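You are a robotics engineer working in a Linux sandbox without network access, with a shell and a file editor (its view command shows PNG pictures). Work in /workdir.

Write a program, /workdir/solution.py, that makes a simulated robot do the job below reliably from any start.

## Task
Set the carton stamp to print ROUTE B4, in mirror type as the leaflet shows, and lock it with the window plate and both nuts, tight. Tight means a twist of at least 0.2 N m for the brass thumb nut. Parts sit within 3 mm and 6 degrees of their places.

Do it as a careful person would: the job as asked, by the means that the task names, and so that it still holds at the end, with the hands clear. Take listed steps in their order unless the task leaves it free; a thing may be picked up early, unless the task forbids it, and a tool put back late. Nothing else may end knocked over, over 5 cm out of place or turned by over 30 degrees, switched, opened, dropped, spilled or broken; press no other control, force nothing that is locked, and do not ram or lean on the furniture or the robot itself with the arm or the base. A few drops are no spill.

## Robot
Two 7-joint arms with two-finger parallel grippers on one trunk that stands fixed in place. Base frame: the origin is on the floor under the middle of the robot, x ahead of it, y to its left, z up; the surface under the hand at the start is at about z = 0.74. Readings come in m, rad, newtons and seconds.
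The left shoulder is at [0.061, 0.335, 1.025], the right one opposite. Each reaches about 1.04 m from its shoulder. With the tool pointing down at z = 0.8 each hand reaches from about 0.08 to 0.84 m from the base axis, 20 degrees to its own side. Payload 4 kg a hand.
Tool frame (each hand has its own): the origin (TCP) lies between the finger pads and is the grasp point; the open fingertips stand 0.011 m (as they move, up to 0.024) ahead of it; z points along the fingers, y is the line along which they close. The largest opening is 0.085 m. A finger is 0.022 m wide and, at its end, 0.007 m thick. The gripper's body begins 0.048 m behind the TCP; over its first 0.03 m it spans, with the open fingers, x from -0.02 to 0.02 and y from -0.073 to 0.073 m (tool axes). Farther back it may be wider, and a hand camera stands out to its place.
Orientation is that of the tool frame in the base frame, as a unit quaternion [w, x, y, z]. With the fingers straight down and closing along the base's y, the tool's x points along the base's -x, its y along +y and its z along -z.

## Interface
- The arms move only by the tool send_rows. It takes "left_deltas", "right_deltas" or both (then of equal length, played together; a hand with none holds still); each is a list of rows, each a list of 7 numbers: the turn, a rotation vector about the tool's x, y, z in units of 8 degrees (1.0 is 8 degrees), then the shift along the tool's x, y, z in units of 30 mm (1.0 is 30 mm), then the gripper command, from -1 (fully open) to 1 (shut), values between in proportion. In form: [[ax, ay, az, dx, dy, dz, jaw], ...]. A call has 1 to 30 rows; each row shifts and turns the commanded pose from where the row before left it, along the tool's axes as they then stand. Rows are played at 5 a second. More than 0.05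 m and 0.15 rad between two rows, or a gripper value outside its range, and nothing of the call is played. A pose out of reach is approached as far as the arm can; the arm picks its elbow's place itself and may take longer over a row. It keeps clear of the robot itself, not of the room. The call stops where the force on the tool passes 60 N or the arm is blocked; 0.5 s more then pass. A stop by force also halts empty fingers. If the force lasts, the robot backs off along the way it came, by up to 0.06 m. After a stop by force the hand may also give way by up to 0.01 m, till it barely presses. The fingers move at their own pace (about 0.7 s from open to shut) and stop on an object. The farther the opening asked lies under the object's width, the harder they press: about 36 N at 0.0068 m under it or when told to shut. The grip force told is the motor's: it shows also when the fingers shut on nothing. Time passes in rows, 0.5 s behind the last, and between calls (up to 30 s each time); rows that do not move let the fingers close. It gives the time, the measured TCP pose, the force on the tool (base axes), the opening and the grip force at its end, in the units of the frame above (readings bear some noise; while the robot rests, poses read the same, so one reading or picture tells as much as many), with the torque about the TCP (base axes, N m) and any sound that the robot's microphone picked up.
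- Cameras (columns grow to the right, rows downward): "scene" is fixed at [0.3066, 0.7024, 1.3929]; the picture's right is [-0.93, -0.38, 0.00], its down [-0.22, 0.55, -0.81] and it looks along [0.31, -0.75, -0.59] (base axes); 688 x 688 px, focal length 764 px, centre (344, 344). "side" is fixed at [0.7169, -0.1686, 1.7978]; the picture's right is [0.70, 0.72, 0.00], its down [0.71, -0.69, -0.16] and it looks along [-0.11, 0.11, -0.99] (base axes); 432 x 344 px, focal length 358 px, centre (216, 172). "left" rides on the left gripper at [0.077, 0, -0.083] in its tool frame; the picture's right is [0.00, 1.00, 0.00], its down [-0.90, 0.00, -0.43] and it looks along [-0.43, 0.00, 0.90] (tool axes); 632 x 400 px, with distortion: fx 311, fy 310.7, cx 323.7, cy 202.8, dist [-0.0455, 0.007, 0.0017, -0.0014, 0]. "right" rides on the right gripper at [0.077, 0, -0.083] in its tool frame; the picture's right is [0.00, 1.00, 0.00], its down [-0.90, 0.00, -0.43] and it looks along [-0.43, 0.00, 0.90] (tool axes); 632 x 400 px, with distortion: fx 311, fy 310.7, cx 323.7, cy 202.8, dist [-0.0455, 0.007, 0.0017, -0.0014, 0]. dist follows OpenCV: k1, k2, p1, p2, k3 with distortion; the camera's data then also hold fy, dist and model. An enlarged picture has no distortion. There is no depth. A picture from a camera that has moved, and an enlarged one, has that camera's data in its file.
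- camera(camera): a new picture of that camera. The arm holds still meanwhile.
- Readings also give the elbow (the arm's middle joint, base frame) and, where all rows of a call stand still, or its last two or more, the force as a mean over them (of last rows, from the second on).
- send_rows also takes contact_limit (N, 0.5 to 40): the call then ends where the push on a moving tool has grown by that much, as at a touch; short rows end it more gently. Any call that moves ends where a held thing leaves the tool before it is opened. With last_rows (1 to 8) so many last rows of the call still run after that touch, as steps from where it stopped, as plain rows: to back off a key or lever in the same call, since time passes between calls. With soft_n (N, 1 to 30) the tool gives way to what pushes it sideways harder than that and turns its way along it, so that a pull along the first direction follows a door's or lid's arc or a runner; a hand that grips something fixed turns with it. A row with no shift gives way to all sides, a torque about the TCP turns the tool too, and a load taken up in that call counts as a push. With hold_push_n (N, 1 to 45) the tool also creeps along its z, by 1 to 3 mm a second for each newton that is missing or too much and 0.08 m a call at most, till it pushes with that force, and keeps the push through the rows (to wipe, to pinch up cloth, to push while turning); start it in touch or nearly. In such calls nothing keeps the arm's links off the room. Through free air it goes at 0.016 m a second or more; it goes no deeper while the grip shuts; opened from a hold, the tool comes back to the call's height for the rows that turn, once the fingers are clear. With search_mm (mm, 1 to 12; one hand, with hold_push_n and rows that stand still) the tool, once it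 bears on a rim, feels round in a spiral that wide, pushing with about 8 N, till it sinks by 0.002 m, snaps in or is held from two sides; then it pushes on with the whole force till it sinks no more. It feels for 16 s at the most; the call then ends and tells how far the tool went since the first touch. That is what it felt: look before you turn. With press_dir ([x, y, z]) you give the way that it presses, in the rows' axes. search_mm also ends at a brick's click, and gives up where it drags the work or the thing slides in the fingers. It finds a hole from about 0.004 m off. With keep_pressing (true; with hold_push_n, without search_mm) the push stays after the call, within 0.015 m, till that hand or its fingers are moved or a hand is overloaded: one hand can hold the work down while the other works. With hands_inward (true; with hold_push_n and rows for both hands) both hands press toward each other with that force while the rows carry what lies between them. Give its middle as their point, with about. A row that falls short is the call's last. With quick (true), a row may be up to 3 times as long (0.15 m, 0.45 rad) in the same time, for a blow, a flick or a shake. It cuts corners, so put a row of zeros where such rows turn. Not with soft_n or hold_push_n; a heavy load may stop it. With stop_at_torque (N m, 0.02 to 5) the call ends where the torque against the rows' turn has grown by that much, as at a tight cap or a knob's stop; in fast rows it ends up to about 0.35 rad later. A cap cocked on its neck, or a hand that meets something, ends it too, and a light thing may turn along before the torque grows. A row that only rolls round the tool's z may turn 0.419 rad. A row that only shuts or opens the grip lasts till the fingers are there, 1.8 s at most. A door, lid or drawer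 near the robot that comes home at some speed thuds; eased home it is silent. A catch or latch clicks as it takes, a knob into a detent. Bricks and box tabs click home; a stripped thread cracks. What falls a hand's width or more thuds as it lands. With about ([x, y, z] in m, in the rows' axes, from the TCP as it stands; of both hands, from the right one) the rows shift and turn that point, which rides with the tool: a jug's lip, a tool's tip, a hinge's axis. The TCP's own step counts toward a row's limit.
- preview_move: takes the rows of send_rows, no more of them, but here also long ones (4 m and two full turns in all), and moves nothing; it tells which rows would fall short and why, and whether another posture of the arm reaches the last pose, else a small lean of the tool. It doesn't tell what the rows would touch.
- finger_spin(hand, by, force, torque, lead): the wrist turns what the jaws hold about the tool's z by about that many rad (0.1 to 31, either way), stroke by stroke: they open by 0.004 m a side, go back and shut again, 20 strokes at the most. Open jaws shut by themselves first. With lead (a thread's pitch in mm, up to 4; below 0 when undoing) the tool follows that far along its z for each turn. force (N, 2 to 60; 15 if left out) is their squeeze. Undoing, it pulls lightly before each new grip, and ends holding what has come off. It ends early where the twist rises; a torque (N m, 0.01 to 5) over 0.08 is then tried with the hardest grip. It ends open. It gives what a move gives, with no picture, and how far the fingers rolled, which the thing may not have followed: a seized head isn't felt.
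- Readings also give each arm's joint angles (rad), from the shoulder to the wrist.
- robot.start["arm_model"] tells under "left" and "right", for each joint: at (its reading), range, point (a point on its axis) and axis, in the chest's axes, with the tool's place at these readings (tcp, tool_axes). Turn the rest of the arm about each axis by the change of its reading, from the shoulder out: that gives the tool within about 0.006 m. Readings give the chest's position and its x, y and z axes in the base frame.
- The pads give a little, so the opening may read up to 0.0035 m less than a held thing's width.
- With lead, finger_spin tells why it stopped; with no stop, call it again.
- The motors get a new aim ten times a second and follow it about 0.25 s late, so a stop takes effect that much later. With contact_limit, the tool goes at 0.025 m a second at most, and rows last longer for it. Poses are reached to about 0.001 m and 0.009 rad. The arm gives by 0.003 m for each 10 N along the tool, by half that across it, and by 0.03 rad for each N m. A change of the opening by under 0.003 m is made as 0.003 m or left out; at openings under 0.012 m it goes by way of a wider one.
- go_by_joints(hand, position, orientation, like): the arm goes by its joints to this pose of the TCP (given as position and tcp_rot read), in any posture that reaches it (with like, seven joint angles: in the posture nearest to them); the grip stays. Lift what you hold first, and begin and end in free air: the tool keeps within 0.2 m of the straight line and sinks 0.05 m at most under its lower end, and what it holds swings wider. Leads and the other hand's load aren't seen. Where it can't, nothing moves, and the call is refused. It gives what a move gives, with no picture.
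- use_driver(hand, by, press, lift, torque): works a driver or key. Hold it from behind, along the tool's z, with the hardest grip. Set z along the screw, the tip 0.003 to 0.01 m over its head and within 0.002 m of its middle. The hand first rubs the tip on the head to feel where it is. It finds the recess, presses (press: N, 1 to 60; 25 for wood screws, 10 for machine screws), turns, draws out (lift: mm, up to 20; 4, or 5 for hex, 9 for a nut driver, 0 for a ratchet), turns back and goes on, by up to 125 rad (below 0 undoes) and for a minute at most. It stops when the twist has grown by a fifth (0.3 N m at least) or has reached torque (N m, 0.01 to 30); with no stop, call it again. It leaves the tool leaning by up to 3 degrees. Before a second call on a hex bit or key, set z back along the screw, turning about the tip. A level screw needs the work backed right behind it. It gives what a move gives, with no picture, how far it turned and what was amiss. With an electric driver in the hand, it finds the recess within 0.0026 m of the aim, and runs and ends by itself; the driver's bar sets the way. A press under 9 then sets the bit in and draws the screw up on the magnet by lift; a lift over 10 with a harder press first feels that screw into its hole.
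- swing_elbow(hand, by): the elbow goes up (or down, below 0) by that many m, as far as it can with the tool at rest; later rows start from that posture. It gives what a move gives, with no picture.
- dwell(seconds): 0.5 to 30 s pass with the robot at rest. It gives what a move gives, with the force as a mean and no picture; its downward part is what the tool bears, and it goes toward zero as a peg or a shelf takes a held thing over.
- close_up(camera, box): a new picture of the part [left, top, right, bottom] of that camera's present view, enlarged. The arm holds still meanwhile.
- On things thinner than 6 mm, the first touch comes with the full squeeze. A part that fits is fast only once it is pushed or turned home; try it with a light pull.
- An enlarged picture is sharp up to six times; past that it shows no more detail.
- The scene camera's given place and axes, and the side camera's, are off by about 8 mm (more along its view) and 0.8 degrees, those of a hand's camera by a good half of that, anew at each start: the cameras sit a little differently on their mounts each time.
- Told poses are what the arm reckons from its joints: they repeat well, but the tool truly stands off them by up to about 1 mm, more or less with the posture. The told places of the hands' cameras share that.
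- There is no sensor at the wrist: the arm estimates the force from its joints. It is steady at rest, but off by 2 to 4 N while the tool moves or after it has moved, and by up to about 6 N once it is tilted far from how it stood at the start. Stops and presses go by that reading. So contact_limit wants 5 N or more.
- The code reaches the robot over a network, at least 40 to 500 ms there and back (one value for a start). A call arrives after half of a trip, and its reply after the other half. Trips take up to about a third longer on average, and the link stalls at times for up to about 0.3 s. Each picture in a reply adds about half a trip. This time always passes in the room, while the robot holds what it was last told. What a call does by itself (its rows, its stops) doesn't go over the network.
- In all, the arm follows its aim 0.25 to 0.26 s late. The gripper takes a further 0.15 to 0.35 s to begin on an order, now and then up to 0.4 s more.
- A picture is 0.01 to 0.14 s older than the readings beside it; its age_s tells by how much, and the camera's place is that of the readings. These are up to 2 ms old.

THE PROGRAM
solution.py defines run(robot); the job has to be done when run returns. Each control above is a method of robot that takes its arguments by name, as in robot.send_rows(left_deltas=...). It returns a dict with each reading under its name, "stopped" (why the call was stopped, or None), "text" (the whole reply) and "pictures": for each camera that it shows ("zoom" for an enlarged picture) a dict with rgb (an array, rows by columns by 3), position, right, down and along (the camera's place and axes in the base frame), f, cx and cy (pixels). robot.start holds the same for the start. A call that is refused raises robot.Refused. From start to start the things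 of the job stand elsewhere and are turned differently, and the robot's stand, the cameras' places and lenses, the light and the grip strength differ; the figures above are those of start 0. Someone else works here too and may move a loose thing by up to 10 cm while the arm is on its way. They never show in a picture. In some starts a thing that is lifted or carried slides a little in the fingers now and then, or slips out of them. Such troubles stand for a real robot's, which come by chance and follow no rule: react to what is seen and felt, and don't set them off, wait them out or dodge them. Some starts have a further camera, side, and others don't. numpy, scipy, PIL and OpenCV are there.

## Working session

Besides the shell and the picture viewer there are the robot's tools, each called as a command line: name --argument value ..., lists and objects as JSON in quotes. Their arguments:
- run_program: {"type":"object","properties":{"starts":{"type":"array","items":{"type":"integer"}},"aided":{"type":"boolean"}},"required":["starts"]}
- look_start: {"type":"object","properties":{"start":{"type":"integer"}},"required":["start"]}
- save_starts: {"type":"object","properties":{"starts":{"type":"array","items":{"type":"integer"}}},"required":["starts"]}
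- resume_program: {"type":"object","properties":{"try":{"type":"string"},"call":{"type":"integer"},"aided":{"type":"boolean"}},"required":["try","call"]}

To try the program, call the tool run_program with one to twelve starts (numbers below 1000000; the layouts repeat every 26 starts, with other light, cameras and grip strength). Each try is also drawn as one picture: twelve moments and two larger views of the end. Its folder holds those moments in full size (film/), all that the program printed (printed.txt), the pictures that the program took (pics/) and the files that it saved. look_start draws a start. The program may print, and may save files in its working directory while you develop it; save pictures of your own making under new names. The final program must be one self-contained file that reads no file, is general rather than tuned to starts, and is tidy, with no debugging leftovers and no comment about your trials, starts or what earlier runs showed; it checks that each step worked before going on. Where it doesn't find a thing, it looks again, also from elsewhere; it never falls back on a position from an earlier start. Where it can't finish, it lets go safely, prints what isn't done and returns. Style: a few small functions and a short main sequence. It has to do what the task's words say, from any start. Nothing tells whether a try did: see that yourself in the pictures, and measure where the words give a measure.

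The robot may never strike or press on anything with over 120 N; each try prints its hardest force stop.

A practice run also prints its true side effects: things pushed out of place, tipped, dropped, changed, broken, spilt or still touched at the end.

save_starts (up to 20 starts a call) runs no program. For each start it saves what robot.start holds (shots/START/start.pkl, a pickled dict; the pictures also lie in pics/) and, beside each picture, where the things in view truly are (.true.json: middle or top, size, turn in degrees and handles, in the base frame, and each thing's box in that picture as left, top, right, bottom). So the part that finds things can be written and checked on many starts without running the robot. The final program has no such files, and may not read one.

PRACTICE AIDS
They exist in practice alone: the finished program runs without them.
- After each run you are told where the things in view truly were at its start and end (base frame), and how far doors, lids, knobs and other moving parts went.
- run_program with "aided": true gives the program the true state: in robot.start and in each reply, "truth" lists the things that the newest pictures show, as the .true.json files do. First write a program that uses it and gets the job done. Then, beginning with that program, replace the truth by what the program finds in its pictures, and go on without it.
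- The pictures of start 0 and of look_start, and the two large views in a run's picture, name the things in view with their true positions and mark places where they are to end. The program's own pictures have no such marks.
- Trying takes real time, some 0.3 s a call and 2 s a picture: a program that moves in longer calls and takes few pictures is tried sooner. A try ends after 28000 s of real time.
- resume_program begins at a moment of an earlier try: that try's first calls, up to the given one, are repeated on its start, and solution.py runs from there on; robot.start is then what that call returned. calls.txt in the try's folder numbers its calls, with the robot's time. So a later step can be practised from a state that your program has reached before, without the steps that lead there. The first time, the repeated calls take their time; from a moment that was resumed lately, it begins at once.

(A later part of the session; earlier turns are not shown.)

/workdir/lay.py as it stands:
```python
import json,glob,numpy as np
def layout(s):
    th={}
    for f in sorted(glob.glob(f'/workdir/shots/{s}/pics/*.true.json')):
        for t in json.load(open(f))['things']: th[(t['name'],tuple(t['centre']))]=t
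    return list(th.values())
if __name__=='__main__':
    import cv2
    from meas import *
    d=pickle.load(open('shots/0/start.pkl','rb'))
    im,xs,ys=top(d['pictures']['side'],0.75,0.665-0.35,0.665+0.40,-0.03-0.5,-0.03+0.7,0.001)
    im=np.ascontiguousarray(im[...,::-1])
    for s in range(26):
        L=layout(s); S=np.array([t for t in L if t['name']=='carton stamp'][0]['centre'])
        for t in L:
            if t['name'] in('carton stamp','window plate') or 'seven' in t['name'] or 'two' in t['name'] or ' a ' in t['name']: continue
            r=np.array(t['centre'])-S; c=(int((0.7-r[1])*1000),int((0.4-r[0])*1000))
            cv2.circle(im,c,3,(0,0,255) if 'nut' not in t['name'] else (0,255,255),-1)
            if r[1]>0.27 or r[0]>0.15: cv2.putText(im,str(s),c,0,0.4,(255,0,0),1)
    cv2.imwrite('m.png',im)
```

```bash
cd /workdir; cat src/e_plan.py
```

```text
# ---------------------------------------------------------------- room and grasps

def solid(T, half_x, half_y, top):
    """An obstacle: a box in the frame T that is open downward."""
    return inv(T), np.array([half_x, half_y, top])


def solids_of(thing):
    solids = []
    for corners in thing.corners:
        middle, size, angle = cv2.minAreaRect(np.float32(corners[:, :2] * 1000))
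        T = shift(*np.divide(middle, 1000)) @ spin('z', angle)
        solids.append(solid(T, *np.divide(size, 2000), corners[:, 2].max()))
    return solids


def solids_of_stamp(stamp):
    solids = [solid(stamp, 0.158, 0.045, -0.076), solid(stamp, 0.130, 0.026, 0)]
    for side in (1, -1):
        solids += [solid(stamp @ shift(0.1155 * side), 0.026, 0.037, -0.018),
                   solid(stamp @ shift(STUD_X * side), 0.005, 0.005, STUD_TOP)]
    return solids


def clearances(points, solids):
    """For each point, about how far it is from the nearest solid; below 0 inside."""
    least = np.full(points.shape[:-1], np.inf)
    for into, size in solids:
        x, y, z = np.moveaxis(apply(into, points), -1, 0)
        least = np.minimum(least, np.maximum(np.maximum(abs(x) - size[0], abs(y) - size[1]), z - size[2]))
    return least


@functools.cache
def gripper_points(width):
    """Points on the fingers, their links, the body, the cameras and the wrist, in the tool frame."""
    h, t = width * 500, fingertip(width) * 1000
    profile = np.array([(20, 0, -48), (17, h - 1, t - 40), (11, h, t - 38), (11, h, t), (11, h + 7.5, t),
                        (11, h + 7.5, t - 6), (9, h + 14, t - 6.5), (14, h + 14, t - 39), (14, h + 32, t - 48),
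                        (14, 68, -72), (20, 68, -95)])
    line = np.linspace(profile[:-1], profile[1:], 6).reshape(-1, 3)
    points = [line * (across, side, 1) for across in (-1, 0, 1) for side in (-1, 1)]
    for x0, x1, y, z0, z1 in [(-54, -30, 15, -122, -84), (65, 98, 22, -115, -83), (-38, 38, 38, -200, -102),
                              (38, 78, 46, -165, -139), (-46, 46, 46, -310, -200)]:
        points.append(grid(np.linspace(x0, x1, 4), np.linspace(-y, y, 4), np.linspace(z0, z1, 4)).reshape(-1, 3))
    return np.vstack(points) / 1000


@dataclass
class Grasp:
    """The tool's pose in a thing's frame as it closes, and once the pads have squared the thing."""
    closing: np.ndarray
    holding: np.ndarray
    width: float
    opening: float
    cost: float


def pinches(thing, middle, axis, width, depths, asides=(0,), tilts=range(-54, 55, 6), rolls=(0,), skews=(0,), cost=0):
    """Grasps across two faces, in mm and degrees. Both fingers reach the depth below the faces' middle."""
    up = thing.pose[2, :3]
    if abs(up @ axis) > 0.6:
        return
    down = unit(np.multiply(axis, up @ axis) - up)
    frame = pose(np.divide(middle, 1000))
    frame[:3, :3] = np.c_[np.cross(axis, down), axis, down]
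    for flip, depth, aside, tilt, roll in itertools.product((0, 180), depths, asides, tilts, rolls):
        tip = depth + width / 2 * abs(np.tan(np.radians(roll))) - 11 * abs(np.sin(np.radians(tilt)))
        T = spin('z', flip) @ shift(aside / 1000, 0, tip / 1000) @ spin('x', roll) @ spin('y', tilt)
        T = T @ shift(z=-fingertip(width / 1000))
        poor = cost + (depths[0] - depth) / 2 + 1.5 * (aside / (max(map(abs, asides)) or 1)) ** 2 + abs(roll) / 4
        for skew, spare in itertools.product(skews, (13, 8)):
            opening = (width + spare + abs(skew) / 4) / 1000
            yield Grasp(frame @ spin('z', skew) @ T, frame @ T, width / 1000, opening, poor + (spare < 10))


def grasps(thing):
    """Gives the grasps that can bring the thing to its place, and all others."""
    X, Y, Z = np.eye(3)
    if thing.kind == 'nut':
        found = [grasp for angle in range(0, 180, 15) for grasp in
                 pinches(thing, (0, 0, 6.5), spin('z', angle)[:3, 0], 25.5, (3.5, 0), tilts=range(-48, 49, 8))]
        return [grasp for grasp in found if slant(grasp.holding) > 179], found
    if thing.kind == 'plate':
        # A far plate is reached by rolling the tool.
        across = list(pinches(thing, (0, 0, 3), Y, 46, (6, 4.5, 3, 2), (0, 15, 30), (0, 8, 16, 24), range(-18, 19)))
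        bars = [grasp for y in (17, -17) for grasp in
                pinches(thing, (0, y, 3), Y, 12, (2, 0.5, -1), (0,), (0, 12, 24), range(-24, 25, 4), cost=3)]
        return across, across + bars
    head = [grasp for grasp in pinches(thing, (0, 0, 24), Y, 20, (7, 3), (0, 3, -3, 6, -6))
            if apply(grasp.holding, gripper_points(0.02)[:360])[:, 2].min() > 0.0143]
    others = [*pinches(thing, (0, 0, 24), X, 18, (7, 3), (0, 3, -3, 6, -6)),
              *pinches(thing, (0, 0, 24), X, 18, (7, 3), skews=(15, -15), cost=1.5),
              *pinches(thing, (0, 0, 6), Y, 30, (6, 3, 0), cost=2),
              *pinches(thing, (0, 0, 18), Z, 36, (6, 3, 0), cost=2)]
    return [grasp for grasp in head if slant(grasp.holding) > 148], head + others


class Bench:
    """What is known of the things on the table."""

    def __init__(self):
        self.things, self.missed = [], []
        self.stamp, self.rest, self.leaflet, self.leaflet_score = None, None, None, 0.6

    def named(self, name):
        return [thing for thing in self.things if thing.name == name and not thing.placed]

    def forget(self, thing):
        self.things = [other for other in self.things if other is not thing]

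    def note(self, new):
        """Enters a sighting in place of what was known of that thing or of that spot."""
        for old in [old for old in self.things if not old.placed]:
            if norm(old.middle - new.middle) < 0.012 or old.name == new.name and new.name not in ('nut', 'block'):
                self.forget(old)
        self.things.append(new)

    def solids(self, stamp, but=None):
        solids = solids_of_stamp(stamp)
        if self.leaflet is not None:
            solids.append(solid(self.leaflet @ spin('x', -28) @ shift(y=0.1), 0.215, 0.1, 0.33))
        if self.rest is not None:
            solids += [solid(self.rest @ shift(x), 0.007, 0.033, 0) for x in (0.086, -0.086)]
            solids.append(solid(self.rest, 0.086, 0.006, 0))
        return solids + [part for thing in self.things if thing is not but for part in solids_of(thing)]

    def in_sight(self, points, camera, but=None):
        rays = np.linspace(points, camera, 60)[2:40]
        return clearances(rays, self.solids(self.stamp, but)).min(0) > 0

    def sketch(self, view, T, half, step, kind):
        """A sketch without the things of that kind that are known already."""
        sketch = Sketch(view, T, half, step, kind)
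        for thing in self.things:
            if thing.kind == kind:
                known = sketch.cover(thing.middle + 1.15 * (thing.corners - thing.middle))
                sketch.votes[known] = 0
        return sketch

    def strays(self, view, kind):
        """Places where a view shows a kind's colour though no such thing is known there."""
        sketch = self.sketch(view, shift(0.65, 0, TABLE + 0.008), (0.4, 0.6), 0.002, kind)
        blur, least = (20, 0.07) if kind == 'plate' else (4, 0.3)
        places = []
        for point in sketch.points[peaks(sketch.votes > 0, blur, least)]:
            ray = np.linspace(point, view.pose[:3, 3], 100)
            place = ray[np.flatnonzero(np.r_[True, clearances(ray[1:], self.solids(self.stamp)) < 0.005])[-1]]
            if self.leaflet is None or apply(inv(self.leaflet), place)[1] < 0:
                places.append(place)
        return places

    def pose_cost(self, hand, T, grasp, solids, budget=np.inf):
        """Infinite where the hand would not reach or not fit; else higher the more awkward it is."""
        if not hand.reaches(T, 0.02):
            return np.inf
        cost = (slant(T @ DOWN) / 28) ** 2 + (hand.wrist_angles(T)[1] / 2.2) ** 4
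        cost += (max(norm(hand.wrist(T)) - REACH + 0.005, 0) / 0.005) ** 2
        for width, least, ample in ((grasp.opening, 0.0015, 0.007), (grasp.width, 0.0005, 0.0035)):
            if cost > budget:
                return np.inf
            points = apply(hand.lean(T), gripper_points(width))
            if points[:, 2].min() < TABLE + 0.0005 or (room := clearances(points, solids).min()) < least:
                return np.inf
            cost += max(ample - room, 0) / 0.0013
        # Beyond the ground that the job's things stand on, the room is not known.
        hull = ConvexHull([thing.pose[:2, 3] for thing in self.things] + [T[:2, 3], (0.3, 0.4), (0.3, -0.4)])
        astray = (points[points[:, 2] < 0.91, :2] @ hull.equations[:, :2].T + hull.equations[:, 2]).max()
        cost += 6 * sum(distance < 0.012 and angle < 25 for distance, angle in (gap(T, old) for old in self.missed))
        return cost + max(astray - 0.055, 0) / 0.01

    def free_spots(self, thing, facing):
        """Costs and poses for setting a thing down in front of the stamp, upright if that can be done."""
        solids, plate = self.solids(self.stamp, thing), thing.kind == 'plate'
        foot = (PLATE if plate else circle(0.01, 0))[:, [0, 1, 4]] @ self.stamp[:3, :3].T
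        places = grid(np.arange(0.44, 0.6, 0.02), ruler(0.16, 0.02), [TABLE]).reshape(-1, 3)
        room = np.minimum(clearances(places[:, None] + foot, solids).min(1), 0.06)
        room -= 0.05 * norm(places[:, :2] - (0.52, 0), axis=1)
        best = [places[np.where(half, room, -1).argmax()] for half in (places[:, 1] > 0, places[:, 1] < 0)]
        lies = [(0, np.eye(4))]
        if thing.fallen:
            lies += [(6, spin('y', 90)), (6, spin('y', -90))] if thing.kind == 'block' else [(0, spin('x', 180))]
            lies += [] if plate else [(10, pose(turn=rotvec(thing.pose)))]
        spots = []
        for place, (cost, lie), yaw in itertools.product(best, lies, range(0, 360, 180 if plate else 30)):
            T = pose(place, rotvec(self.stamp)) @ spin('z', yaw) @ lie
            T[2, 3] += TABLE - apply(T, SHAPES[thing.kind])[..., 2].min()
            # A lying thing is best stood up with its top toward the robot.
            cost += 2 + 2 * T[0, 2] if cost else gap(T, thing.pose if plate else facing)[1] / (20 if plate else 180)
            spots.append((cost, T))
        return spots

    def plan(self, hands, thing, places):
        """Hand, grasp and goal: one of places(hand) if a grasp suits both ends, else a free spot."""
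        direct, indirect = (sorted(options, key=lambda grasp: grasp.cost) for options in grasps(thing))
        spots = [(6 + cost, T) for cost, T in self.free_spots(thing, places(hands[0])[0])]
        raised = shift(z=0.016 if thing.kind == 'plate' else 0)
        best, chosen = np.inf, None
        for final, hand in itertools.product((False,) if thing.fallen else (True, False), hands):
            goals = [(0, T) for T in places(hand)] if final else spots
            solids, least = self.solids(hand.stamp, thing), min(cost for cost, _ in goals)
            for grasp in direct if final else indirect:
                if grasp.cost + least > best:
                    break
                cost = grasp.cost
                cost += self.pose_cost(hand, thing.pose @ grasp.closing, grasp, solids, best - least - cost)
                for extra, goal in goals if cost + least < best else ():
                    total = cost + extra
                    total += self.pose_cost(hand, raised @ goal @ grasp.holding, grasp, solids, best - total)
                    if total < best:
                        best, chosen = total, Load(hand, thing, grasp, goal, final)
        if chosen is None:
            self.forget(thing)
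            raise Failed(f'no hand can get at {thing.name}')
        note('plan', thing.name, chosen.hand.name, chosen.final, best, chosen.grasp.width, slant(thing.pose @ chosen.grasp.closing @ DOWN), slant(chosen.goal), thing.middle)
        return chosen


@dataclass
class Load:
    """A thing to be carried to a goal; inside is its pose in the tool's frame once it is held."""
    hand: Hand
    thing: Thing
    grasp: Grasp
    goal: np.ndarray
    final: bool
    inside: np.ndarray = None
```

```bash
cd /workdir; cat src/f_job.py src/z_dev.py
```

```text
# ---------------------------------------------------------------- the job

SURVEY = [((0.67, 0.17, 1.06), 25), ((0.53, 0.10, 1.04), 15)]
FURTHER_SURVEY = [((0.62, 0.02, 1.04), 25), ((0.72, 0.30, 1.04), 30), ((0.50, 0.30, 1.02), 10)]
CALIBRATION = [((0, 0.03, 0.08), 270, 0), ((0, 0.07, 0.16), 180, 20), ((0, -0.05, 0.10), 180, 15),
               ((0, 0.0, 0.07), 90, 0), ((-0.01, 0.03, 0.16), 90, -10), ((-0.02, 0.04, 0.08), 30, 0)]
HOVER = shift(z=0.09)


class Job:
    def __init__(self, robot):
        self.robot, self.bench = robot, Bench()
        self.hands = [Hand(robot, 'left'), Hand(robot, 'right')]
        self.held = None

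    def use(self, hand):
        """Gets the other hand out of the way."""
        self.hands[hand is self.hands[0]].park()

    def overviews(self, hand, poses):
        self.use(hand)
        for position, tilt in poses:
            hand.grip(0.085)
            hand.travel(tool(np.multiply(position, (1, hand.side, 1)), 180, tilt))
            yield hand.look()

    def get_ready(self):
        """Each arm measures the stamp, and on it its own camera's mount; then the parts are looked for."""
        for hand in self.hands:
            for view in self.overviews(hand, SURVEY[:1] + FURTHER_SURVEY):
                score, stamp = find_stamp(view, shift(0.65, 0, STAMP_TOP) @ spin('z', -90), 0.3, range(-40, 41, 4))
                if score > 0.7:
                    break
            else:
                raise Failed('the stamp is not in sight')
            hand.white = hand.white * np.median(view.rgb.reshape(-1, 3), 0)
            views = []
            for offset, yaw, tilt in CALIBRATION:
                hand.move(tool(stamp[:3, 3] + np.multiply(offset, (1, hand.side, 1)), yaw * hand.side, tilt))
                views.append(hand.look(stamp[:3, 3], 0.11))
            hand.stamp, hand.correction = calibrate(views, stamp)
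            self.bench.stamp = hand.stamp
            for view in self.overviews(hand, SURVEY):
                self.scan(hand, view)

    def scan(self, hand, view, near=None):
        """Notes the things in a view, each from an enlarged picture; gives those that were seen."""
        bench, seen = self.bench, []
        if near is None:
            self.scan_large(hand, view)
        for kind, find in (('block', find_block), ('nut', find_nut)):
            for point in spots(view, kind):
                wanted = near is None or norm(point - near) < 0.14
                fresh = all(norm(point[:2] - thing.pose[:2, 3]) > 0.015 for thing in seen)
                if wanted and fresh and bench.in_sight(point + 0.006 * UP, view.pose[:3, 3]):
                    thing = find(hand.look(point), point)
                    if thing:
                        seen.append(thing)
                        bench.note(thing)
        return seen

    def scan_large(self, hand, view):
        bench = self.bench
        score, leaflet = find_leaflet(view, hand.stamp)
        if score > bench.leaflet_score:
            bench.leaflet_score, bench.leaflet = score, leaflet
        if not any(thing.name == 'plate' and thing.placed for thing in bench.things):
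            plate = find_plate(view, hand.stamp @ shift(z=PLATE_REST - STAMP_TOP), 0.3, range(-45, 46, 3))
            if plate:
                bench.note(plate)

    def locate(self, name, goal):
        """The nearest thing of this name; where none is known, it is looked for from several places."""
        looks = ((hand, view) for poses in (SURVEY, FURTHER_SURVEY) for hand in self.hands
                 for view in self.overviews(hand, poses))
        while not self.bench.named(name):
            look = next(looks, None)
            if look is None:
                raise Failed(f'{name} is not in sight')
            self.scan(*look)
        return min(self.bench.named(name), key=lambda thing: gap(thing.pose, goal)[0])

    def find_front(self, block):
        """An O looks the same upside down; only its front bears a label."""
        options = []
        for hand, half_turn, aside in itertools.product(self.hands, (0, 180), (0, 25, -25, 50, -50)):
            face = block.pose @ spin('z', half_turn)
            T = hand.lean(face @ spin('z', 90 + aside) @ tool((-0.04, 0, TRAVEL_HEIGHT - TABLE)))
            label, camera = apply(face, (0, -0.012, 0.018)), (T @ MOUNT)[:3, 3]
            if hand.reaches(T) and self.bench.in_sight(label, camera):
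                options.append((unit(camera - label) @ -face[:3, 1] + T[2, 2] * -1, hand, T, half_turn))
        for _, hand, T, half_turn in sorted(options, key=lambda option: -option[0])[:4]:
            self.use(hand)
            hand.travel(T)
            view = hand.look(apply(block.pose, (0, 0, 0.025)))
            seen = find_block(view, block.pose[:3, 3])
            if not seen or seen.name != 'O':
                self.bench.things.remove(block)
                return
            face = seen.pose @ spin('z', 180 * (gap(seen.pose, block.pose @ spin('z', half_turn))[1] > 90))
            contrast = label_contrast(view, face)
            note('label', half_turn, contrast)
            if not 0.2 < contrast < 0.35:
                block.pose, block.front_known = face @ spin('z', 180 * (contrast < 0.3)), True
                return
        raise Failed('the label of the O cannot be made out')

    def look_again(self, hand, thing):
        """Looks from above the thing; gives it as now seen, or None if it has gone from there."""
        view = hand.look()
        if thing.name == 'plate':
            seen = [plate for plate in [find_plate(view, thing.pose, 0.03, range(-10, 11, 2))] if plate]
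            for plate in seen:
                self.bench.note(plate)
        else:
            seen = self.scan(hand, view, thing.pose[:3, 3])
        if thing in self.bench.things:
            self.bench.things.remove(thing)
        for now in seen:
            if now.name == thing.name and gap(now.pose, thing.pose)[0] < 0.008:
                if now.name == 'nut':
                    now.pose[:3, :3] = thing.pose[:3, :3]
                if gap(now.pose, thing.pose)[1] < 6:
                    return now
        return None

    def pick(self, name, places):
        """One try at taking a thing; gives hand, grasp, goal and whether the goal is final."""
        thing = self.locate(name, places(self.hands[0])[0])
        if name == 'O' and not thing.front_known:
            return self.find_front(thing)
        hand, grasp, goal, final = self.bench.plan(self.hands, thing, places)
        note('plan', name, hand.name, final, grasp.cost, thing.pose[:3, 3])
        self.use(hand)
        hand.grip(grasp.opening)
        hand.travel(HOVER @ thing.pose @ grasp.closing)
        thing = self.look_again(hand, thing)
        if thing is None:
            note('gone', name)
            return None
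        target = thing.pose @ grasp.closing
        hand.move(shift(z=0.04) @ target, 0.02)
        hand.feel_to(target, 10)
        if hand.at[2, 3] < target[2, 3] + 0.003:
            hand.grip(0)
        note('gripped', name, hand.width, (hand.at - target)[:3, 3] * 1000, hand.stopped)
        if abs(hand.width - grasp.width + 0.0005) > 0.002:
            hand.grip(grasp.opening)
            hand.rise()
            self.bench.things.remove(thing)
            return None
        self.held = hand, thing, grasp
        squared = thing.pose @ grasp.closing @ inv(grasp.holding)
        self.in_hand = inv(hand.at) @ squared
        self.check_hold('grip')
        hand.rise()
        self.check_hold('lift')
        return hand, grasp, goal, final

    def check_hold(self, tag):
        hand, thing, grasp = self.held
        T = hand.at @ self.in_hand
        if thing.name == 'plate':
            share, now = fit(hand.look(), T, PLATE, blue, (0.003, 0.001, 0.001, 0.02, 0.02, 0.01))
        elif thing.name == 'nut':
            share, now = fit(hand.look(T[:3, 3] + 0.01 * UP), T, NUT, yellow, (0.003, 0.003, 0, 0, 0, 0))
        else:
            share, now = fit(hand.look(T[:3, 3] + 0.02 * UP), T, PAD, orange, (0.003, 0.003, 0, 0, 0, 0.02))
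        d = inv(T) @ now
        note('hold', tag, thing.name, hand.width, share, d[:3, 3] * 1000, np.degrees(rotvec(d)))
        self.in_hand = inv(hand.at) @ now

    def seat(self, hand, goal, free):
        """Lowers the held thing from free above the goal; feels for the way in where it meets a rim."""
        target = goal @ inv(self.in_hand)
        hand.move(shift(z=free + 0.004) @ target, 0.01)
        hand.feel_to(shift(z=-0.003) @ target)
        note('touch', (hand.at - target)[:3, 3] * 1000)
        return target

    def search(self, hand):
        hand.play([hand.aim] * 2, hold_push_n=7, search_mm=3, press_dir=(-hand.aim[2, :3]).tolist())
        hand.aim = hand.at

    def release(self):
        hand, thing, grasp = self.held
        thing.pose = hand.at @ self.in_hand
        hand.grip(grasp.width + 0.01)
        self.held = None
        hand.rise()
        return thing

    def fetch(self, name, places):
        """Brings a thing over one of its places, by way of a free spot if no grasp suits both ends."""
        for _ in range(10):
            picked = self.pick(name, places)
            if picked:
                hand, grasp, goal, final = picked
                hand.travel(shift(z=0.04) @ goal @ grasp.holding)
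                self.check_hold('over')
                if hand.width < grasp.width - 0.004:
                    raise Failed('lost')
                if final:
                    return hand, goal
                self.seat(hand, goal, 0.005)
                self.release().pose = goal
        raise Failed(f'{name} could not be picked up')

    def set_type(self, index):
        def pocket(hand):
            return [hand.stamp @ shift((3 - index) * POCKET_PITCH, 0, -POCKET_DEPTH)]

        hand, goal = self.fetch(TEXT[index], pocket)
        target = self.seat(hand, goal, POCKET_DEPTH)
        if hand.at[2, 3] > target[2, 3] + 0.004:
            self.search(hand)
            note('searched', (hand.at - target)[:3, 3] * 1000, hand.stopped)
        thing = self.release()
        seen = find_block(hand.look(apply(goal, (0, 0, 0.03))), goal[:3, 3], goal[2, 3])
        note('set', seen and (seen.name, gap(seen.pose, goal)))
        thing.pose, thing.placed = goal, True

    def lay_plate(self):
        hand, goal = self.fetch('plate', lambda hand: [hand.stamp @ shift(z=0.002)])
        target = self.seat(hand, goal, 0.024)
        if hand.at[2, 3] > target[2, 3] + 0.016:
            self.search(hand)
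            note('searched', (hand.at - target)[:3, 3] * 1000, hand.stopped)
        thing = self.release()
        thing.pose, thing.placed = goal, True
        share, now = fit(hand.look(), goal, PLATE, blue, (0.003, 0.003, 0.005, 0.05, 0.05, 0.02))
        note('plate', share, (inv(goal) @ now)[:3, 3] * 1000, np.degrees(rotvec(inv(goal) @ now)))

    def screw_nut(self, side):
        def stud(hand):
            return [hand.stamp @ shift(STUD_X * side, 0, STUD_TOP) @ spin('z', yaw) for yaw in range(0, 360, 30)]

        hand, goal = self.fetch('nut', stud)
        target = self.seat(hand, goal, 0.002)
        self.search(hand)
        note('searched', (hand.at - target)[:3, 3] * 1000, hand.stopped)
        for _ in range(6):
            reply = self.robot.finger_spin(hand=hand.name, by=25, lead=1.25, torque=0.45)
            hand.read(reply)
            note('spin', (hand.at - target)[:3, 3] * 1000, hand.stopped, reply.get('fingers rolled'))
            if hand.stopped:
                break
        hand.jaw = 0.1
        thing = self.release()
        thing.pose, thing.placed = shift(z=-0.008) @ goal, True
        seen = find_nut(hand.look(apply(goal, (0, 0, 0.005))), goal[:3, 3], goal[2, 3] - 0.008)
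        note('nut', seen and gap(seen.pose, thing.pose)[0])


def run(robot):
    job = Job(robot)
    job.get_ready()
    for step, args in [(job.set_type, (i,)) for i in range(7)] + [(job.lay_plate, ()), (job.screw_nut, (1,)), (job.screw_nut, (-1,))]:
        try:
            step(*args)
        except Lost:
            hand, thing, grasp = job.held
            job.bench.things.remove(thing)
            p = hand.at[:3, 3] * (1, 1, 0) + (0, 0, 0.75)
            note('LOST', thing.name, hand.at[:3, 3])
            hand.grip(0.085)
            for yaw, tilt, off in ((180, 20, (-0.04, 0, 0.25)), (90 * hand.side, 0, (-0.03, 0.03 * hand.side, 0.21)), (270 * hand.side, 0, (-0.03, -0.03 * hand.side, 0.21))):
                hand.travel(tool(p + off, yaw, tilt))
                hand.look(); hand.look(p, 0.08)
            note('LOOKED')
        except Failed as e:
            note('FAILED', str(e))
            if job.held: raise
    for hand in job.hands:
        hand.park()


import pickle, traceback, time as _time
_LOG = []
_F = open('dev.txt', 'w')
_R = {'t': 0, 'n': 0, 'truth': None}
def _fmt(x):
    if isinstance(x, (float, np.floating)): return '%.4g' % x
    if isinstance(x, np.ndarray): return np.array2string(x, precision=3 if abs(x).max() < 1 and len(x) == 3 and x[2] > 0.7 else 1, suppress_small=True)
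    if isinstance(x, (tuple, list)): return '(' + ' '.join(map(_fmt, x)) + ')'
    return str(x).replace('stopped in ', '')[:90]
def note(*a):
    _F.write('#%d t%.0f ' % (_R['n'], _R['t']) + ' '.join(map(_fmt, a)) + '\n'); _F.flush()
    _LOG.append(('note', _R['n'], a))
class _Spy:
    def __init__(self, robot): self._r = robot; self.start = robot.start
    def __getattr__(self, name):
        f = getattr(self._r, name)
        def g(**k):
            r = f(**k); _R['n'] += 1; _R['t'] = r.get('t', _R['t'])
            _LOG.append((name, _R['n'], {a: b for a, b in k.items()}, {a: b for a, b in r.items() if a != 'pictures'}, {c: {a: b for a, b in p.items() if a != 'rgb'} for c, p in r.get('pictures', {}).items()}))
            if 'pictures' in r and 'zoom' in r['pictures']: _PICS[_R['n']] = cv2.imencode('.png', r['pictures']['zoom']['rgb'])[1]
            s = r.get('stopped')
            if s and 'changed by as much' not in s and 'sank' not in s and 'twist' not in s: note('STOP', name, s)
            return r
        return g
_PICS = {}
_run = run
_Job = Job
class Job(_Job):
    def __init__(self, robot):
        _Job.__init__(self, robot); _R['job'] = self
def run(robot):
    try:
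        _run(_Spy(robot))
    except Exception:
        note('CRASH'); _F.write(traceback.format_exc()); _F.flush(); print(traceback.format_exc()[-300:])
    finally:
        j = _R['job']
        pickle.dump(dict(log=_LOG, pics=_PICS, cal={h.name: (h.white, h.correction, h.stamp) for h in j.hands}), open('log.pkl', 'wb'))
```

```bash
cd /workdir; cat e1.py; cat mkexp.py; cat runs/015*/dev.txt; ls runs; cat show.py p1.py
```

```text
def tr(r, tag):
    t = [x for x in r.get('truth', []) if 'brass' in x['name'] or 'window' in x['name']]
    note(tag, r.get('stopped'), r.get('fingers rolled'), ' | '.join('%s %s yaw %d t%d' % (x['name'][:3], x['foot_top_z'], x['yaw'], x['tilt']) for x in sorted(t, key=lambda x: x['centre'][1])).replace('0.8', ''))
def experiment(robot):
    job = restore(robot); b = job.bench
    b.things.append(Thing('plate', b.stamp @ shift(z=0.002), True))
    for i, c in enumerate(TEXT): b.things.append(Thing(c, b.stamp @ shift((3 - i) * POCKET_PITCH, 0, -0.01), True))
    b.things += [Thing('nut', shift(0.574, 0.011, TABLE)), Thing('nut', shift(0.628, -0.102, TABLE))]
    def spin_(hand, by, torque, lead=1.25):
        r = robot.finger_spin(hand=hand.name, by=by, lead=lead, torque=torque); hand.read(r)
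        note('z', hand.at[2, 3] * 1000 - 800, hand.width)
        rr = robot.camera(camera='scene'); r['truth'] = rr.get('truth', []); tr(r, 'spin %g' % by)
        return r['stopped']
    goals = {}
    for side in (1, -1):
        hand, goal = job.fetch('nut', lambda hand: [hand.stamp @ shift(STUD_X * side, 0, STUD_TOP) @ spin('z', yaw) for yaw in range(0, 360, 30)])
        target = job.seat(hand, goal, 0.002)
        tr(robot.camera(camera='scene'), 'touch')
        for k in range(8):
            if spin_(hand, 12.5, 0.06): break
        if side == 1:
            spin_(hand, -6.3, 1, -1.25)
            first = hand, hand.at
        else:
            spin_(hand, 6, 0.4)
        hand.jaw = 0.1
        thing = job.release(); thing.placed = True
    hand, T = first
    job.use(hand); hand.grip(0.04); hand.travel(T)
    spin_(hand, 12, 0.4)
    spin_(hand, -1, 0.2, -1.25)
    hand.rise()
# usage: mkexp.py run call expfile  -> solution.py that restores the program's state from a log
import sys,subprocess,numpy as np
from show import *
d=load(sys.argv[1]); n=int(sys.argv[2])
subprocess.run('./build.sh',shell=True)
e=[e for e in d['log'] if e[0]!='note' and e[1]<=n and e[3].get('truth')]
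truth={}
import re
src='\nCAL='+repr({h:[np.asarray(a).tolist() for a in v[:3]] for h,v in d['cal'].items()})+'\n'
src+='''
def restore(robot):
    robot.start.setdefault('pictures', {})
    for h in CAL: robot.start['pictures'].setdefault(h, {'rgb': np.ones((2, 2, 3))})
    job = Job(robot)
    for h in job.hands:
        h.white, h.correction, h.stamp = map(np.array, CAL[h.name]); h.jaw = float(np.clip(1 - 2 * h.width / 0.085, -1, 1))
    job.bench.stamp = job.hands[0].stamp
    return job
'''
open('solution.py','a').write(src+open(sys.argv[3]).read()+'\n_run = experiment\n')
#0 t0 plan nut right True 0 [ 0.628 -0.102  0.74 ]
#12 t473 gripped nut 0.024 [-0.   0.4 -0.1] None
#13 t473 hold grip nut 0.024 0.9167 [-0.1  0.5  0. ] [0. 0. 0.]
#15 t477 hold lift nut 0.024 0.7917 [-0.1 -0.1  0. ] [0. 0. 0.]
#18 t482 hold over nut 0.024 0.9167 [-0.2  0.1  0. ] [ 0. -0.  0.]
#20 t486 touch [ 0.   0.1 -0.7]
#21 t486 touch None None bra [39, 52] yaw 22 t0 | bra [0.74, 0.753] yaw -83 t0 | win [26, 32] yaw -90 t0
#22 t541 z 62.61 0.0372
#23 t541 spin 12.5 None 12.5 bra [37, 5] yaw 26 t0 | bra [0.74, 0.753] yaw -83 t0 | win [26, 32] yaw -90 t0
#24 t614 z 61.21 0.0364
#25 t614 spin 12.5 None 12.5 bra [34, 47] yaw 30 t0 | bra [0.74, 0.753] yaw -83 t0 | win [26, 32] yaw -90 t0
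#26 t688 z 59.61 0.0372
#27 t688 spin 12.5 None 12.5 bra [32, 45] yaw 34 t0 | bra [0.74, 0.753] yaw -83 t0 | win [25, 33] yaw -90 t0
#28 t731 z 58.81 0.0372
#29 t731 spin 12.5 the twist at the wrist rose to the torque asked for 4.416 bra [31, 44] yaw 128 t0 | bra [0.74, 0.753] yaw -83 t0 | win [24, 38] yaw -90 t2
#30 t773 z 60.51 0.0372
#31 t773 spin -6.3 None -6.301 bra [32, 45] yaw 130 t0 | bra [0.74, 0.753] yaw -83 t0 | win [26, 32] yaw -90 t0
#33 t777 plan nut left True 0 [0.574 0.011 0.74 ]
#42 t797 gripped nut 0.0256 [-0.1  0.  -1. ] None
#43 t797 hold grip nut 0.0256 1 [-0.4  0.7  0. ] [ 0.  0. -0.]
#45 t801 hold lift nut 0.0256 0.9861 [0.1 0.3 0. ] [0. 0. 0.]
#48 t805 hold over nut 0.0256 1 [-0.1 -0.1 -0. ] [ 0. -0.  0.]
#50 t809 touch [ 0.5 -0.1 -1. ]
#51 t809 touch None None bra [32, 45] yaw 130 t0 | win [26, 32] yaw -90 t0 | bra [39, 52] yaw -116 t0
#52 t876 z 63.59 0.0384
#53 t876 spin 12.5 None 12.5 bra [32, 45] yaw 130 t0 | win [26, 32] yaw -90 t0 | bra [37, 5] yaw -114 t0
#54 t943 z 61.79 0.0384
#55 t943 spin 12.5 None 12.5 bra [32, 45] yaw 130 t0 | win [26, 32] yaw -90 t0 | bra [34, 47] yaw -120 t0
#56 t1010 z 60.09 0.0367
#57 t1010 spin 12.5 the twist at the wrist rose to the torque asked for 11.19 bra [32, 45] yaw 130 t0 | win [26, 32] yaw -90 t0 | bra [32, 45] yaw -42 t0
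#58 t1037 z 59.99 0.0391
#59 t1037 spin 6 the twist at the wrist rose to the torque asked for 1.798 bra [32, 45] yaw 130 t0 | win [25, 32] yaw -90 t0 | bra [31, 44] yaw -165 t0
#66 t1110 z 60.91 0.0367
#67 t1110 spin 12 the twist at the wrist rose to the torque asked for 6.004 bra [32, 45] yaw 48 t0 | win [25, 32] yaw -90 t0 | bra [31, 45] yaw -166 t0
#68 t1123 z 60.91 0.0372
#69 t1123 spin -1 the twist at the wrist rose to the torque asked for -0.035 bra [32, 45] yaw 50 t0 | win [25, 32] yaw -90 t0 | bra [31, 45] yaw -166 t0
003_start0
004_start0
006_start0
007_start0
008_start0
008_start12
008_start13
008_start5
009_start0
010_start1
011_start0
012_start11
012_start12
012_start16
012_start24
012_start3
012_start7
013_start0
014_start0
014_start1
014_start2
014_start3
014_start4
014_start5
015_start1
import pickle,sys,glob,cv2,numpy as np
from data import sheet,bgr
def rundir(x):
    g=sorted(glob.glob(f'/workdir/runs/{x}*')) if '_' in x else sorted(glob.glob(f'/workdir/runs/*_start{x}'))
    g=[a for a in g if '_' not in x or a.endswith(x)] or g
    return g[-1]
def load(x): return pickle.load(open(rundir(x)+'/log.pkl','rb'))
def pic(d,n):
    e=[e for e in d['log'] if e[0]!='note' and e[1]==n][0]
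    p=dict(e[4]['zoom']); p['rgb']=cv2.imdecode(d['pics'][n],1); return e,p
if __name__=='__main__':
    d=load(sys.argv[1]); cols=int(sys.argv[2]); W=int(sys.argv[3]); ims=[]
    for n in map(int,sys.argv[4:]):
        e,p=pic(d,n); x=bgr(p['rgb'],1.4)[::-1,::-1]; k=min(W/x.shape[1],W/x.shape[0])
        x=cv2.resize(x,None,fx=k,fy=k,interpolation=cv2.INTER_AREA); cv2.putText(x,str(n),(4,16),0,0.55,(0,255,255),1); ims.append(x)
    sheet(ims,cols)
import sys,time,builtins
builtins.note=lambda *a: LOG.append(a)
LOG=[]
from solution import *
from lay import layout
import pickle
N={'letter r':'R','letter o':'O','letter u':'U','letter t':'T','letter e':'E','letter b':'B','figure four':'4','figure seven':'7','figure two':'2','letter a':'A','brass':'nut','window':'plate'}
class R: pass
def setup(s):
    r=R(); r.start=pickle.load(open(f'shots/{s}/start.pkl','rb')); hands=[Hand(r,'left'),Hand(r,'right')]; b=Bench(); L=layout(s)
    for t in L:
        c=t['centre']
        if t['name']=='carton stamp': b.stamp=shift(c[0],c[1],STAMP_TOP)@spin('z',t['yaw'])
        if t['name']=='leaflet': b.leaflet=shift(c[0],c[1],TABLE)@spin('z',t['yaw'])@shift(y=-0.07)
        for k,v in N.items():
            if t['name'].startswith(k): b.things.append(Thing(v,shift(c[0],c[1],t['foot_top_z'][0])@spin('z',t['yaw'])))
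    for n,d in (('7',(-0.03,-0.26,-95)),('2',(0.01,0.2,-96)),('A',(0.09,0.2,-88))):
        if not b.named(n): b.things.append(Thing(n,shift(b.stamp[0,3]+d[0],b.stamp[1,3]+d[1],TABLE)@spin('z',d[2])))
    b.rest=b.named('plate')[0].pose
    if b.leaflet is None: b.leaflet=b.stamp@shift(0,0.18,TABLE-STAMP_TOP)
    for h in hands: h.stamp=b.stamp
    return hands,b
if __name__=='__main__':
  for s in sys.argv[1:]:
    hands,b=setup(s); out=[]; t0=time.time()
    steps=[(c,[b.stamp@shift((3-i)*POCKET_PITCH,0,-0.01)]) for i,c in enumerate(TEXT)]+[('plate',[b.stamp@shift(z=0.002)])]+[('nut',[b.stamp@shift(STUD_X*k,0,STUD_TOP)@spin('z',y) for y in range(0,360,30)]) for k in(1,-1)]
    for name,goals in steps:
        if not b.named(name): out.append(name+'?'); continue
        th=min(b.named(name),key=lambda t:gap(t.pose,goals[0])[0])
        for k in range(3):
            try: l=b.plan(hands,th,lambda h:goals)
            except Failed: out.append(name+'!!FAIL'); break
            a=LOG[-1]; ex=''
            if name=='plate':
                P=apply(l.hand.lean(th.pose@l.grasp.closing),gripper_points(0.046)[:360]); side=apply(inv(th.pose),P)[:,1]>0
                ex=' z%.0f/%.0f'%tuple((P[m,2].min()-TABLE)*1000 for m in(side,~side))
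            if a[4]>2.5 or not l.final: out.append('%s%s%s%.0f/%.0f%s'%(name[0],'' if l.final else '>',l.hand.name[0],a[4],a[6],ex))
            th.pose=l.goal
            if l.final: th.placed=True; break
    print(s,' '.join(out),'%.0fs'%(time.time()-t0),flush=True)
```

```bash
cd /workdir; cat runs/014_start1/dev.txt | cut -c1-170; nproc; free -g
```

```text
#81 t116 plan R left True 0.09 [0.475 0.241 0.74 ]
#90 t145 gripped R 0.0199 [-0.2 -0.2  0.4] None
#91 t145 hold grip R 0.0199 0.75 [-0.5  0.2  0. ] [0.  0.  0.1]
#93 t148 hold lift R 0.0199 0.75 [ 0.2 -0.3  0. ] [-0.  -0.   0.3]
#96 t154 hold over R 0.0199 0.75 [-0.5  0.1  0. ] [ 0.  -0.  -0.1]
#98 t158 touch [-0.2  0.2  0.3]
#101 t162 set (R (0.0008628 0.1891))
#103 t166 label 0 0.06086
#103 t166 plan O left True 0.09 [ 0.447 -0.059  0.74 ]
#111 t183 gripped O 0.0199 [0.  0.2 0. ] None
#112 t183 hold grip O 0.0199 0.5938 [ 0.9 -1.   0. ] [ 0.   0.  -1.1]
#114 t186 hold lift O 0.0199 0.625 [-0.5 -0.1  0. ] [-0.     0.     0.721]
#117 t194 hold over O 0.0199 0.5625 [ 1.5  1.5 -0. ] [ 0.  -0.  -0.6]
#119 t198 touch [-0.1 -0.  10.2]
#120 t204 searched [-1.3 -1.7  0.2] row 2 (left hand): it sank and bears again, or is held from two sides; the commanded pose 
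#123 t207 set (O (0.00104 178.9))
#123 t207 plan U left True 1.8 [ 0.678 -0.247  0.74 ]
#134 t228 gripped U 0.0199 [-0.3  0.9 -0.8] None
#135 t228 hold grip U 0.0199 0.8125 [-0.2  1.4  0. ] [ 0.  -0.   0.3]
#137 t231 hold lift U 0.0199 0.7188 [-0.2 -0.1  0. ] [-0.   0.  -0.2]
#140 t237 hold over U 0.0199 1 [-0.9  0.4 -0. ] [-0.    0.    0.88]
#142 t241 touch [-0.2  0.1  8.2]
#143 t244 searched [-0.3 -0.2  0. ] row 2 (left hand): it sank and bears again, or is held from two sides; the commanded pose 
#146 t248 set (U (0.0008059 0.7525))
#146 t248 plan T left True 0.09 [0.725 0.36  0.74 ]
#156 t265 gripped T 0.0199 [0.  0.2 0.3] None
#157 t265 hold grip T 0.0199 0.625 [-0.6  0.5  0. ] [-0.   0.   0.6]
#159 t268 hold lift T 0.0199 0.5938 [0.1 0.7 0. ] [ 0.  -0.  -0.9]
#162 t273 hold over T 0.0199 0.6562 [-0.6 -0.1  0. ] [ 0.  -0.   0.1]
#164 t278 touch [0.3 0.3 0.1]
#167 t281 set (T (0.000382 0.3181))
#167 t281 plan E left True 0.81 [ 0.719 -0.144  0.74 ]
#177 t299 gripped E 0.0199 [-0.4  0.7 -0. ] None
#178 t299 hold grip E 0.0199 0.6562 [-0.5  1.   0. ] [ 0.  -0.   0.3]
#180 t302 hold lift E 0.0199 0.5312 [0.2 0.1 0. ] [-0.   0.  -0.8]
#183 t307 hold over E 0.0199 0.7188 [-0.4 -0.2 -0. ] [-0.   0.   0.5]
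#185 t312 touch [-0.2 -0.4  0. ]
#188 t316 set (E (0.0003674 0.06936))
#188 t316 plan B left True 0.09 [0.51  0.078 0.74 ]
#197 t332 gripped B 0.0199 [ 0.6  0.1 -0.3] None
#198 t332 hold grip B 0.0199 0.6875 [-0.6  1.8  0. ] [0. 0. 0.]
#200 t335 hold lift B 0.0199 0.6875 [ 0.3 -0.4  0. ] [0.  0.  0.1]
#203 t339 hold over B 0.0199 0.75 [-0.7  0.2  0. ] [0. 0. 0.]
#205 t344 touch [0.3 0.4 0. ]
#208 t348 set (B (0.0003741 0.1586))
#208 t348 plan 4 right True 2.25 [ 0.585 -0.249  0.74 ]
#217 t368 gripped 4 0.0199 [ 0.1 -0.4  0. ] None
#218 t368 hold grip 4 0.0199 0.5938 [ 0.2 -0.5  0. ] [ 0.  -0.  -1.6]
#220 t371 hold lift 4 0.0199 0.5625 [0.1 0.5 0. ] [0.  0.  1.7]
#224 t382 hold over 4 0.0199 0.5 [ 1.3 -0.7  0. ] [-0. -0. -2.]
#226 t386 touch [-0.  -0.4  9.8]
#227 t403 searched [-0.9 -0.3  4.5] row 2 (right hand): it sank and bears again, or is held from two sides; the commanded pose
#230 t407 set (4 (0.0005864 0.008399))
#230 t407 plan plate left True 8.25 [0.845 0.07  0.754]
#239 t432 gripped plate 0.046 [-0.8  0.1 -0.4] None
#240 t432 hold grip plate 0.046 0.4375 [ 3.5 -0.7  3.4] [3.8 3.3 0.1]
#242 t436 hold lift plate 0.046 0.5 [-2.2  0.2 -5. ] [ 1.3 -4.1 -0. ]
#245 t440 hold over plate 0.046 0.4167 [ 2.9 -0.   3.9] [ 0.   4.3 -0. ]
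#247 t444 touch [ 0.7 -0.4 22.3]
#248 t448 searched [-0.2 -1.9 17.2] row 2 (left hand): it sank and bears again, or is held from two sides; the commanded pose 
#251 t452 plate 0.5312 [-1.3  0.1  1.3] [-0.6  0.4 -0.1]
#251 t452 plan nut right True 0 [ 0.628 -0.102  0.74 ]
#262 t473 gripped nut 0.0256 [-0.1 -0.2 -0.5] None
#263 t473 hold grip nut 0.0256 1 [0.1 0.1 0. ] [ 0.  0. -0.]
#265 t477 hold lift nut 0.0256 0.9722 [0.2 0.  0. ] [-0. -0. -0.]
#268 t481 hold over nut 0.0256 1 [-0.3 -0.1  0. ] [-0. -0.  0.]
#270 t485 touch [-0.6 -0.1 -1.2]
#271 t500 searched [ 1.5  1.5 -2.2] row 2 (right hand): it sank and bears again, or is held from two sides; the commanded pose
#272 t565 spin [-0.5  0.1 -4.9] None 15.71
#273 t638 spin [-0.5  0.8 -7.4] None 15.71
#274 t705 spin [-1.1  0.3 -9.3] the twist at the wrist rose to the torque asked for 11.24
#277 t708 nut 0.0001835
#277 t708 plan nut left True 0 [0.574 0.011 0.74 ]
#286 t729 gripped nut 0.0256 [ 0.6  0.2 -0.7] None
#287 t729 hold grip nut 0.0256 1 [0.5 1.2 0. ] [-0.  0. -0.]
#289 t733 hold lift nut 0.0256 0.9861 [0.2 0.2 0. ] [-0.  0.  0.]
#292 t737 hold over nut 0.0256 1 [-0.3 -0.   0. ] [ 0.  0. -0.]
#294 t741 touch [ 0.3 -0.  -1.6]
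#295 t748 searched [-1.   0.1 -1.3] row 2 (left hand): it sank and bears again, or is held from two sides; the commanded pose 
#296 t817 spin [-1.6  0.7 -3.5] None 12.85
#297 t849 STOP finger_spin it turns too hard, or the strokes slip, at about 0.34 N m
#297 t849 spin [-1.2  1.7 -4.3] it turns too hard, or the strokes slip, at about 0.34 N m 2.653
#300 t852 nut 0.001187
2
               total        used        free      shared  buff/cache   available
Mem:               3           0           3           0           0           3
Swap:              0           0           0
```

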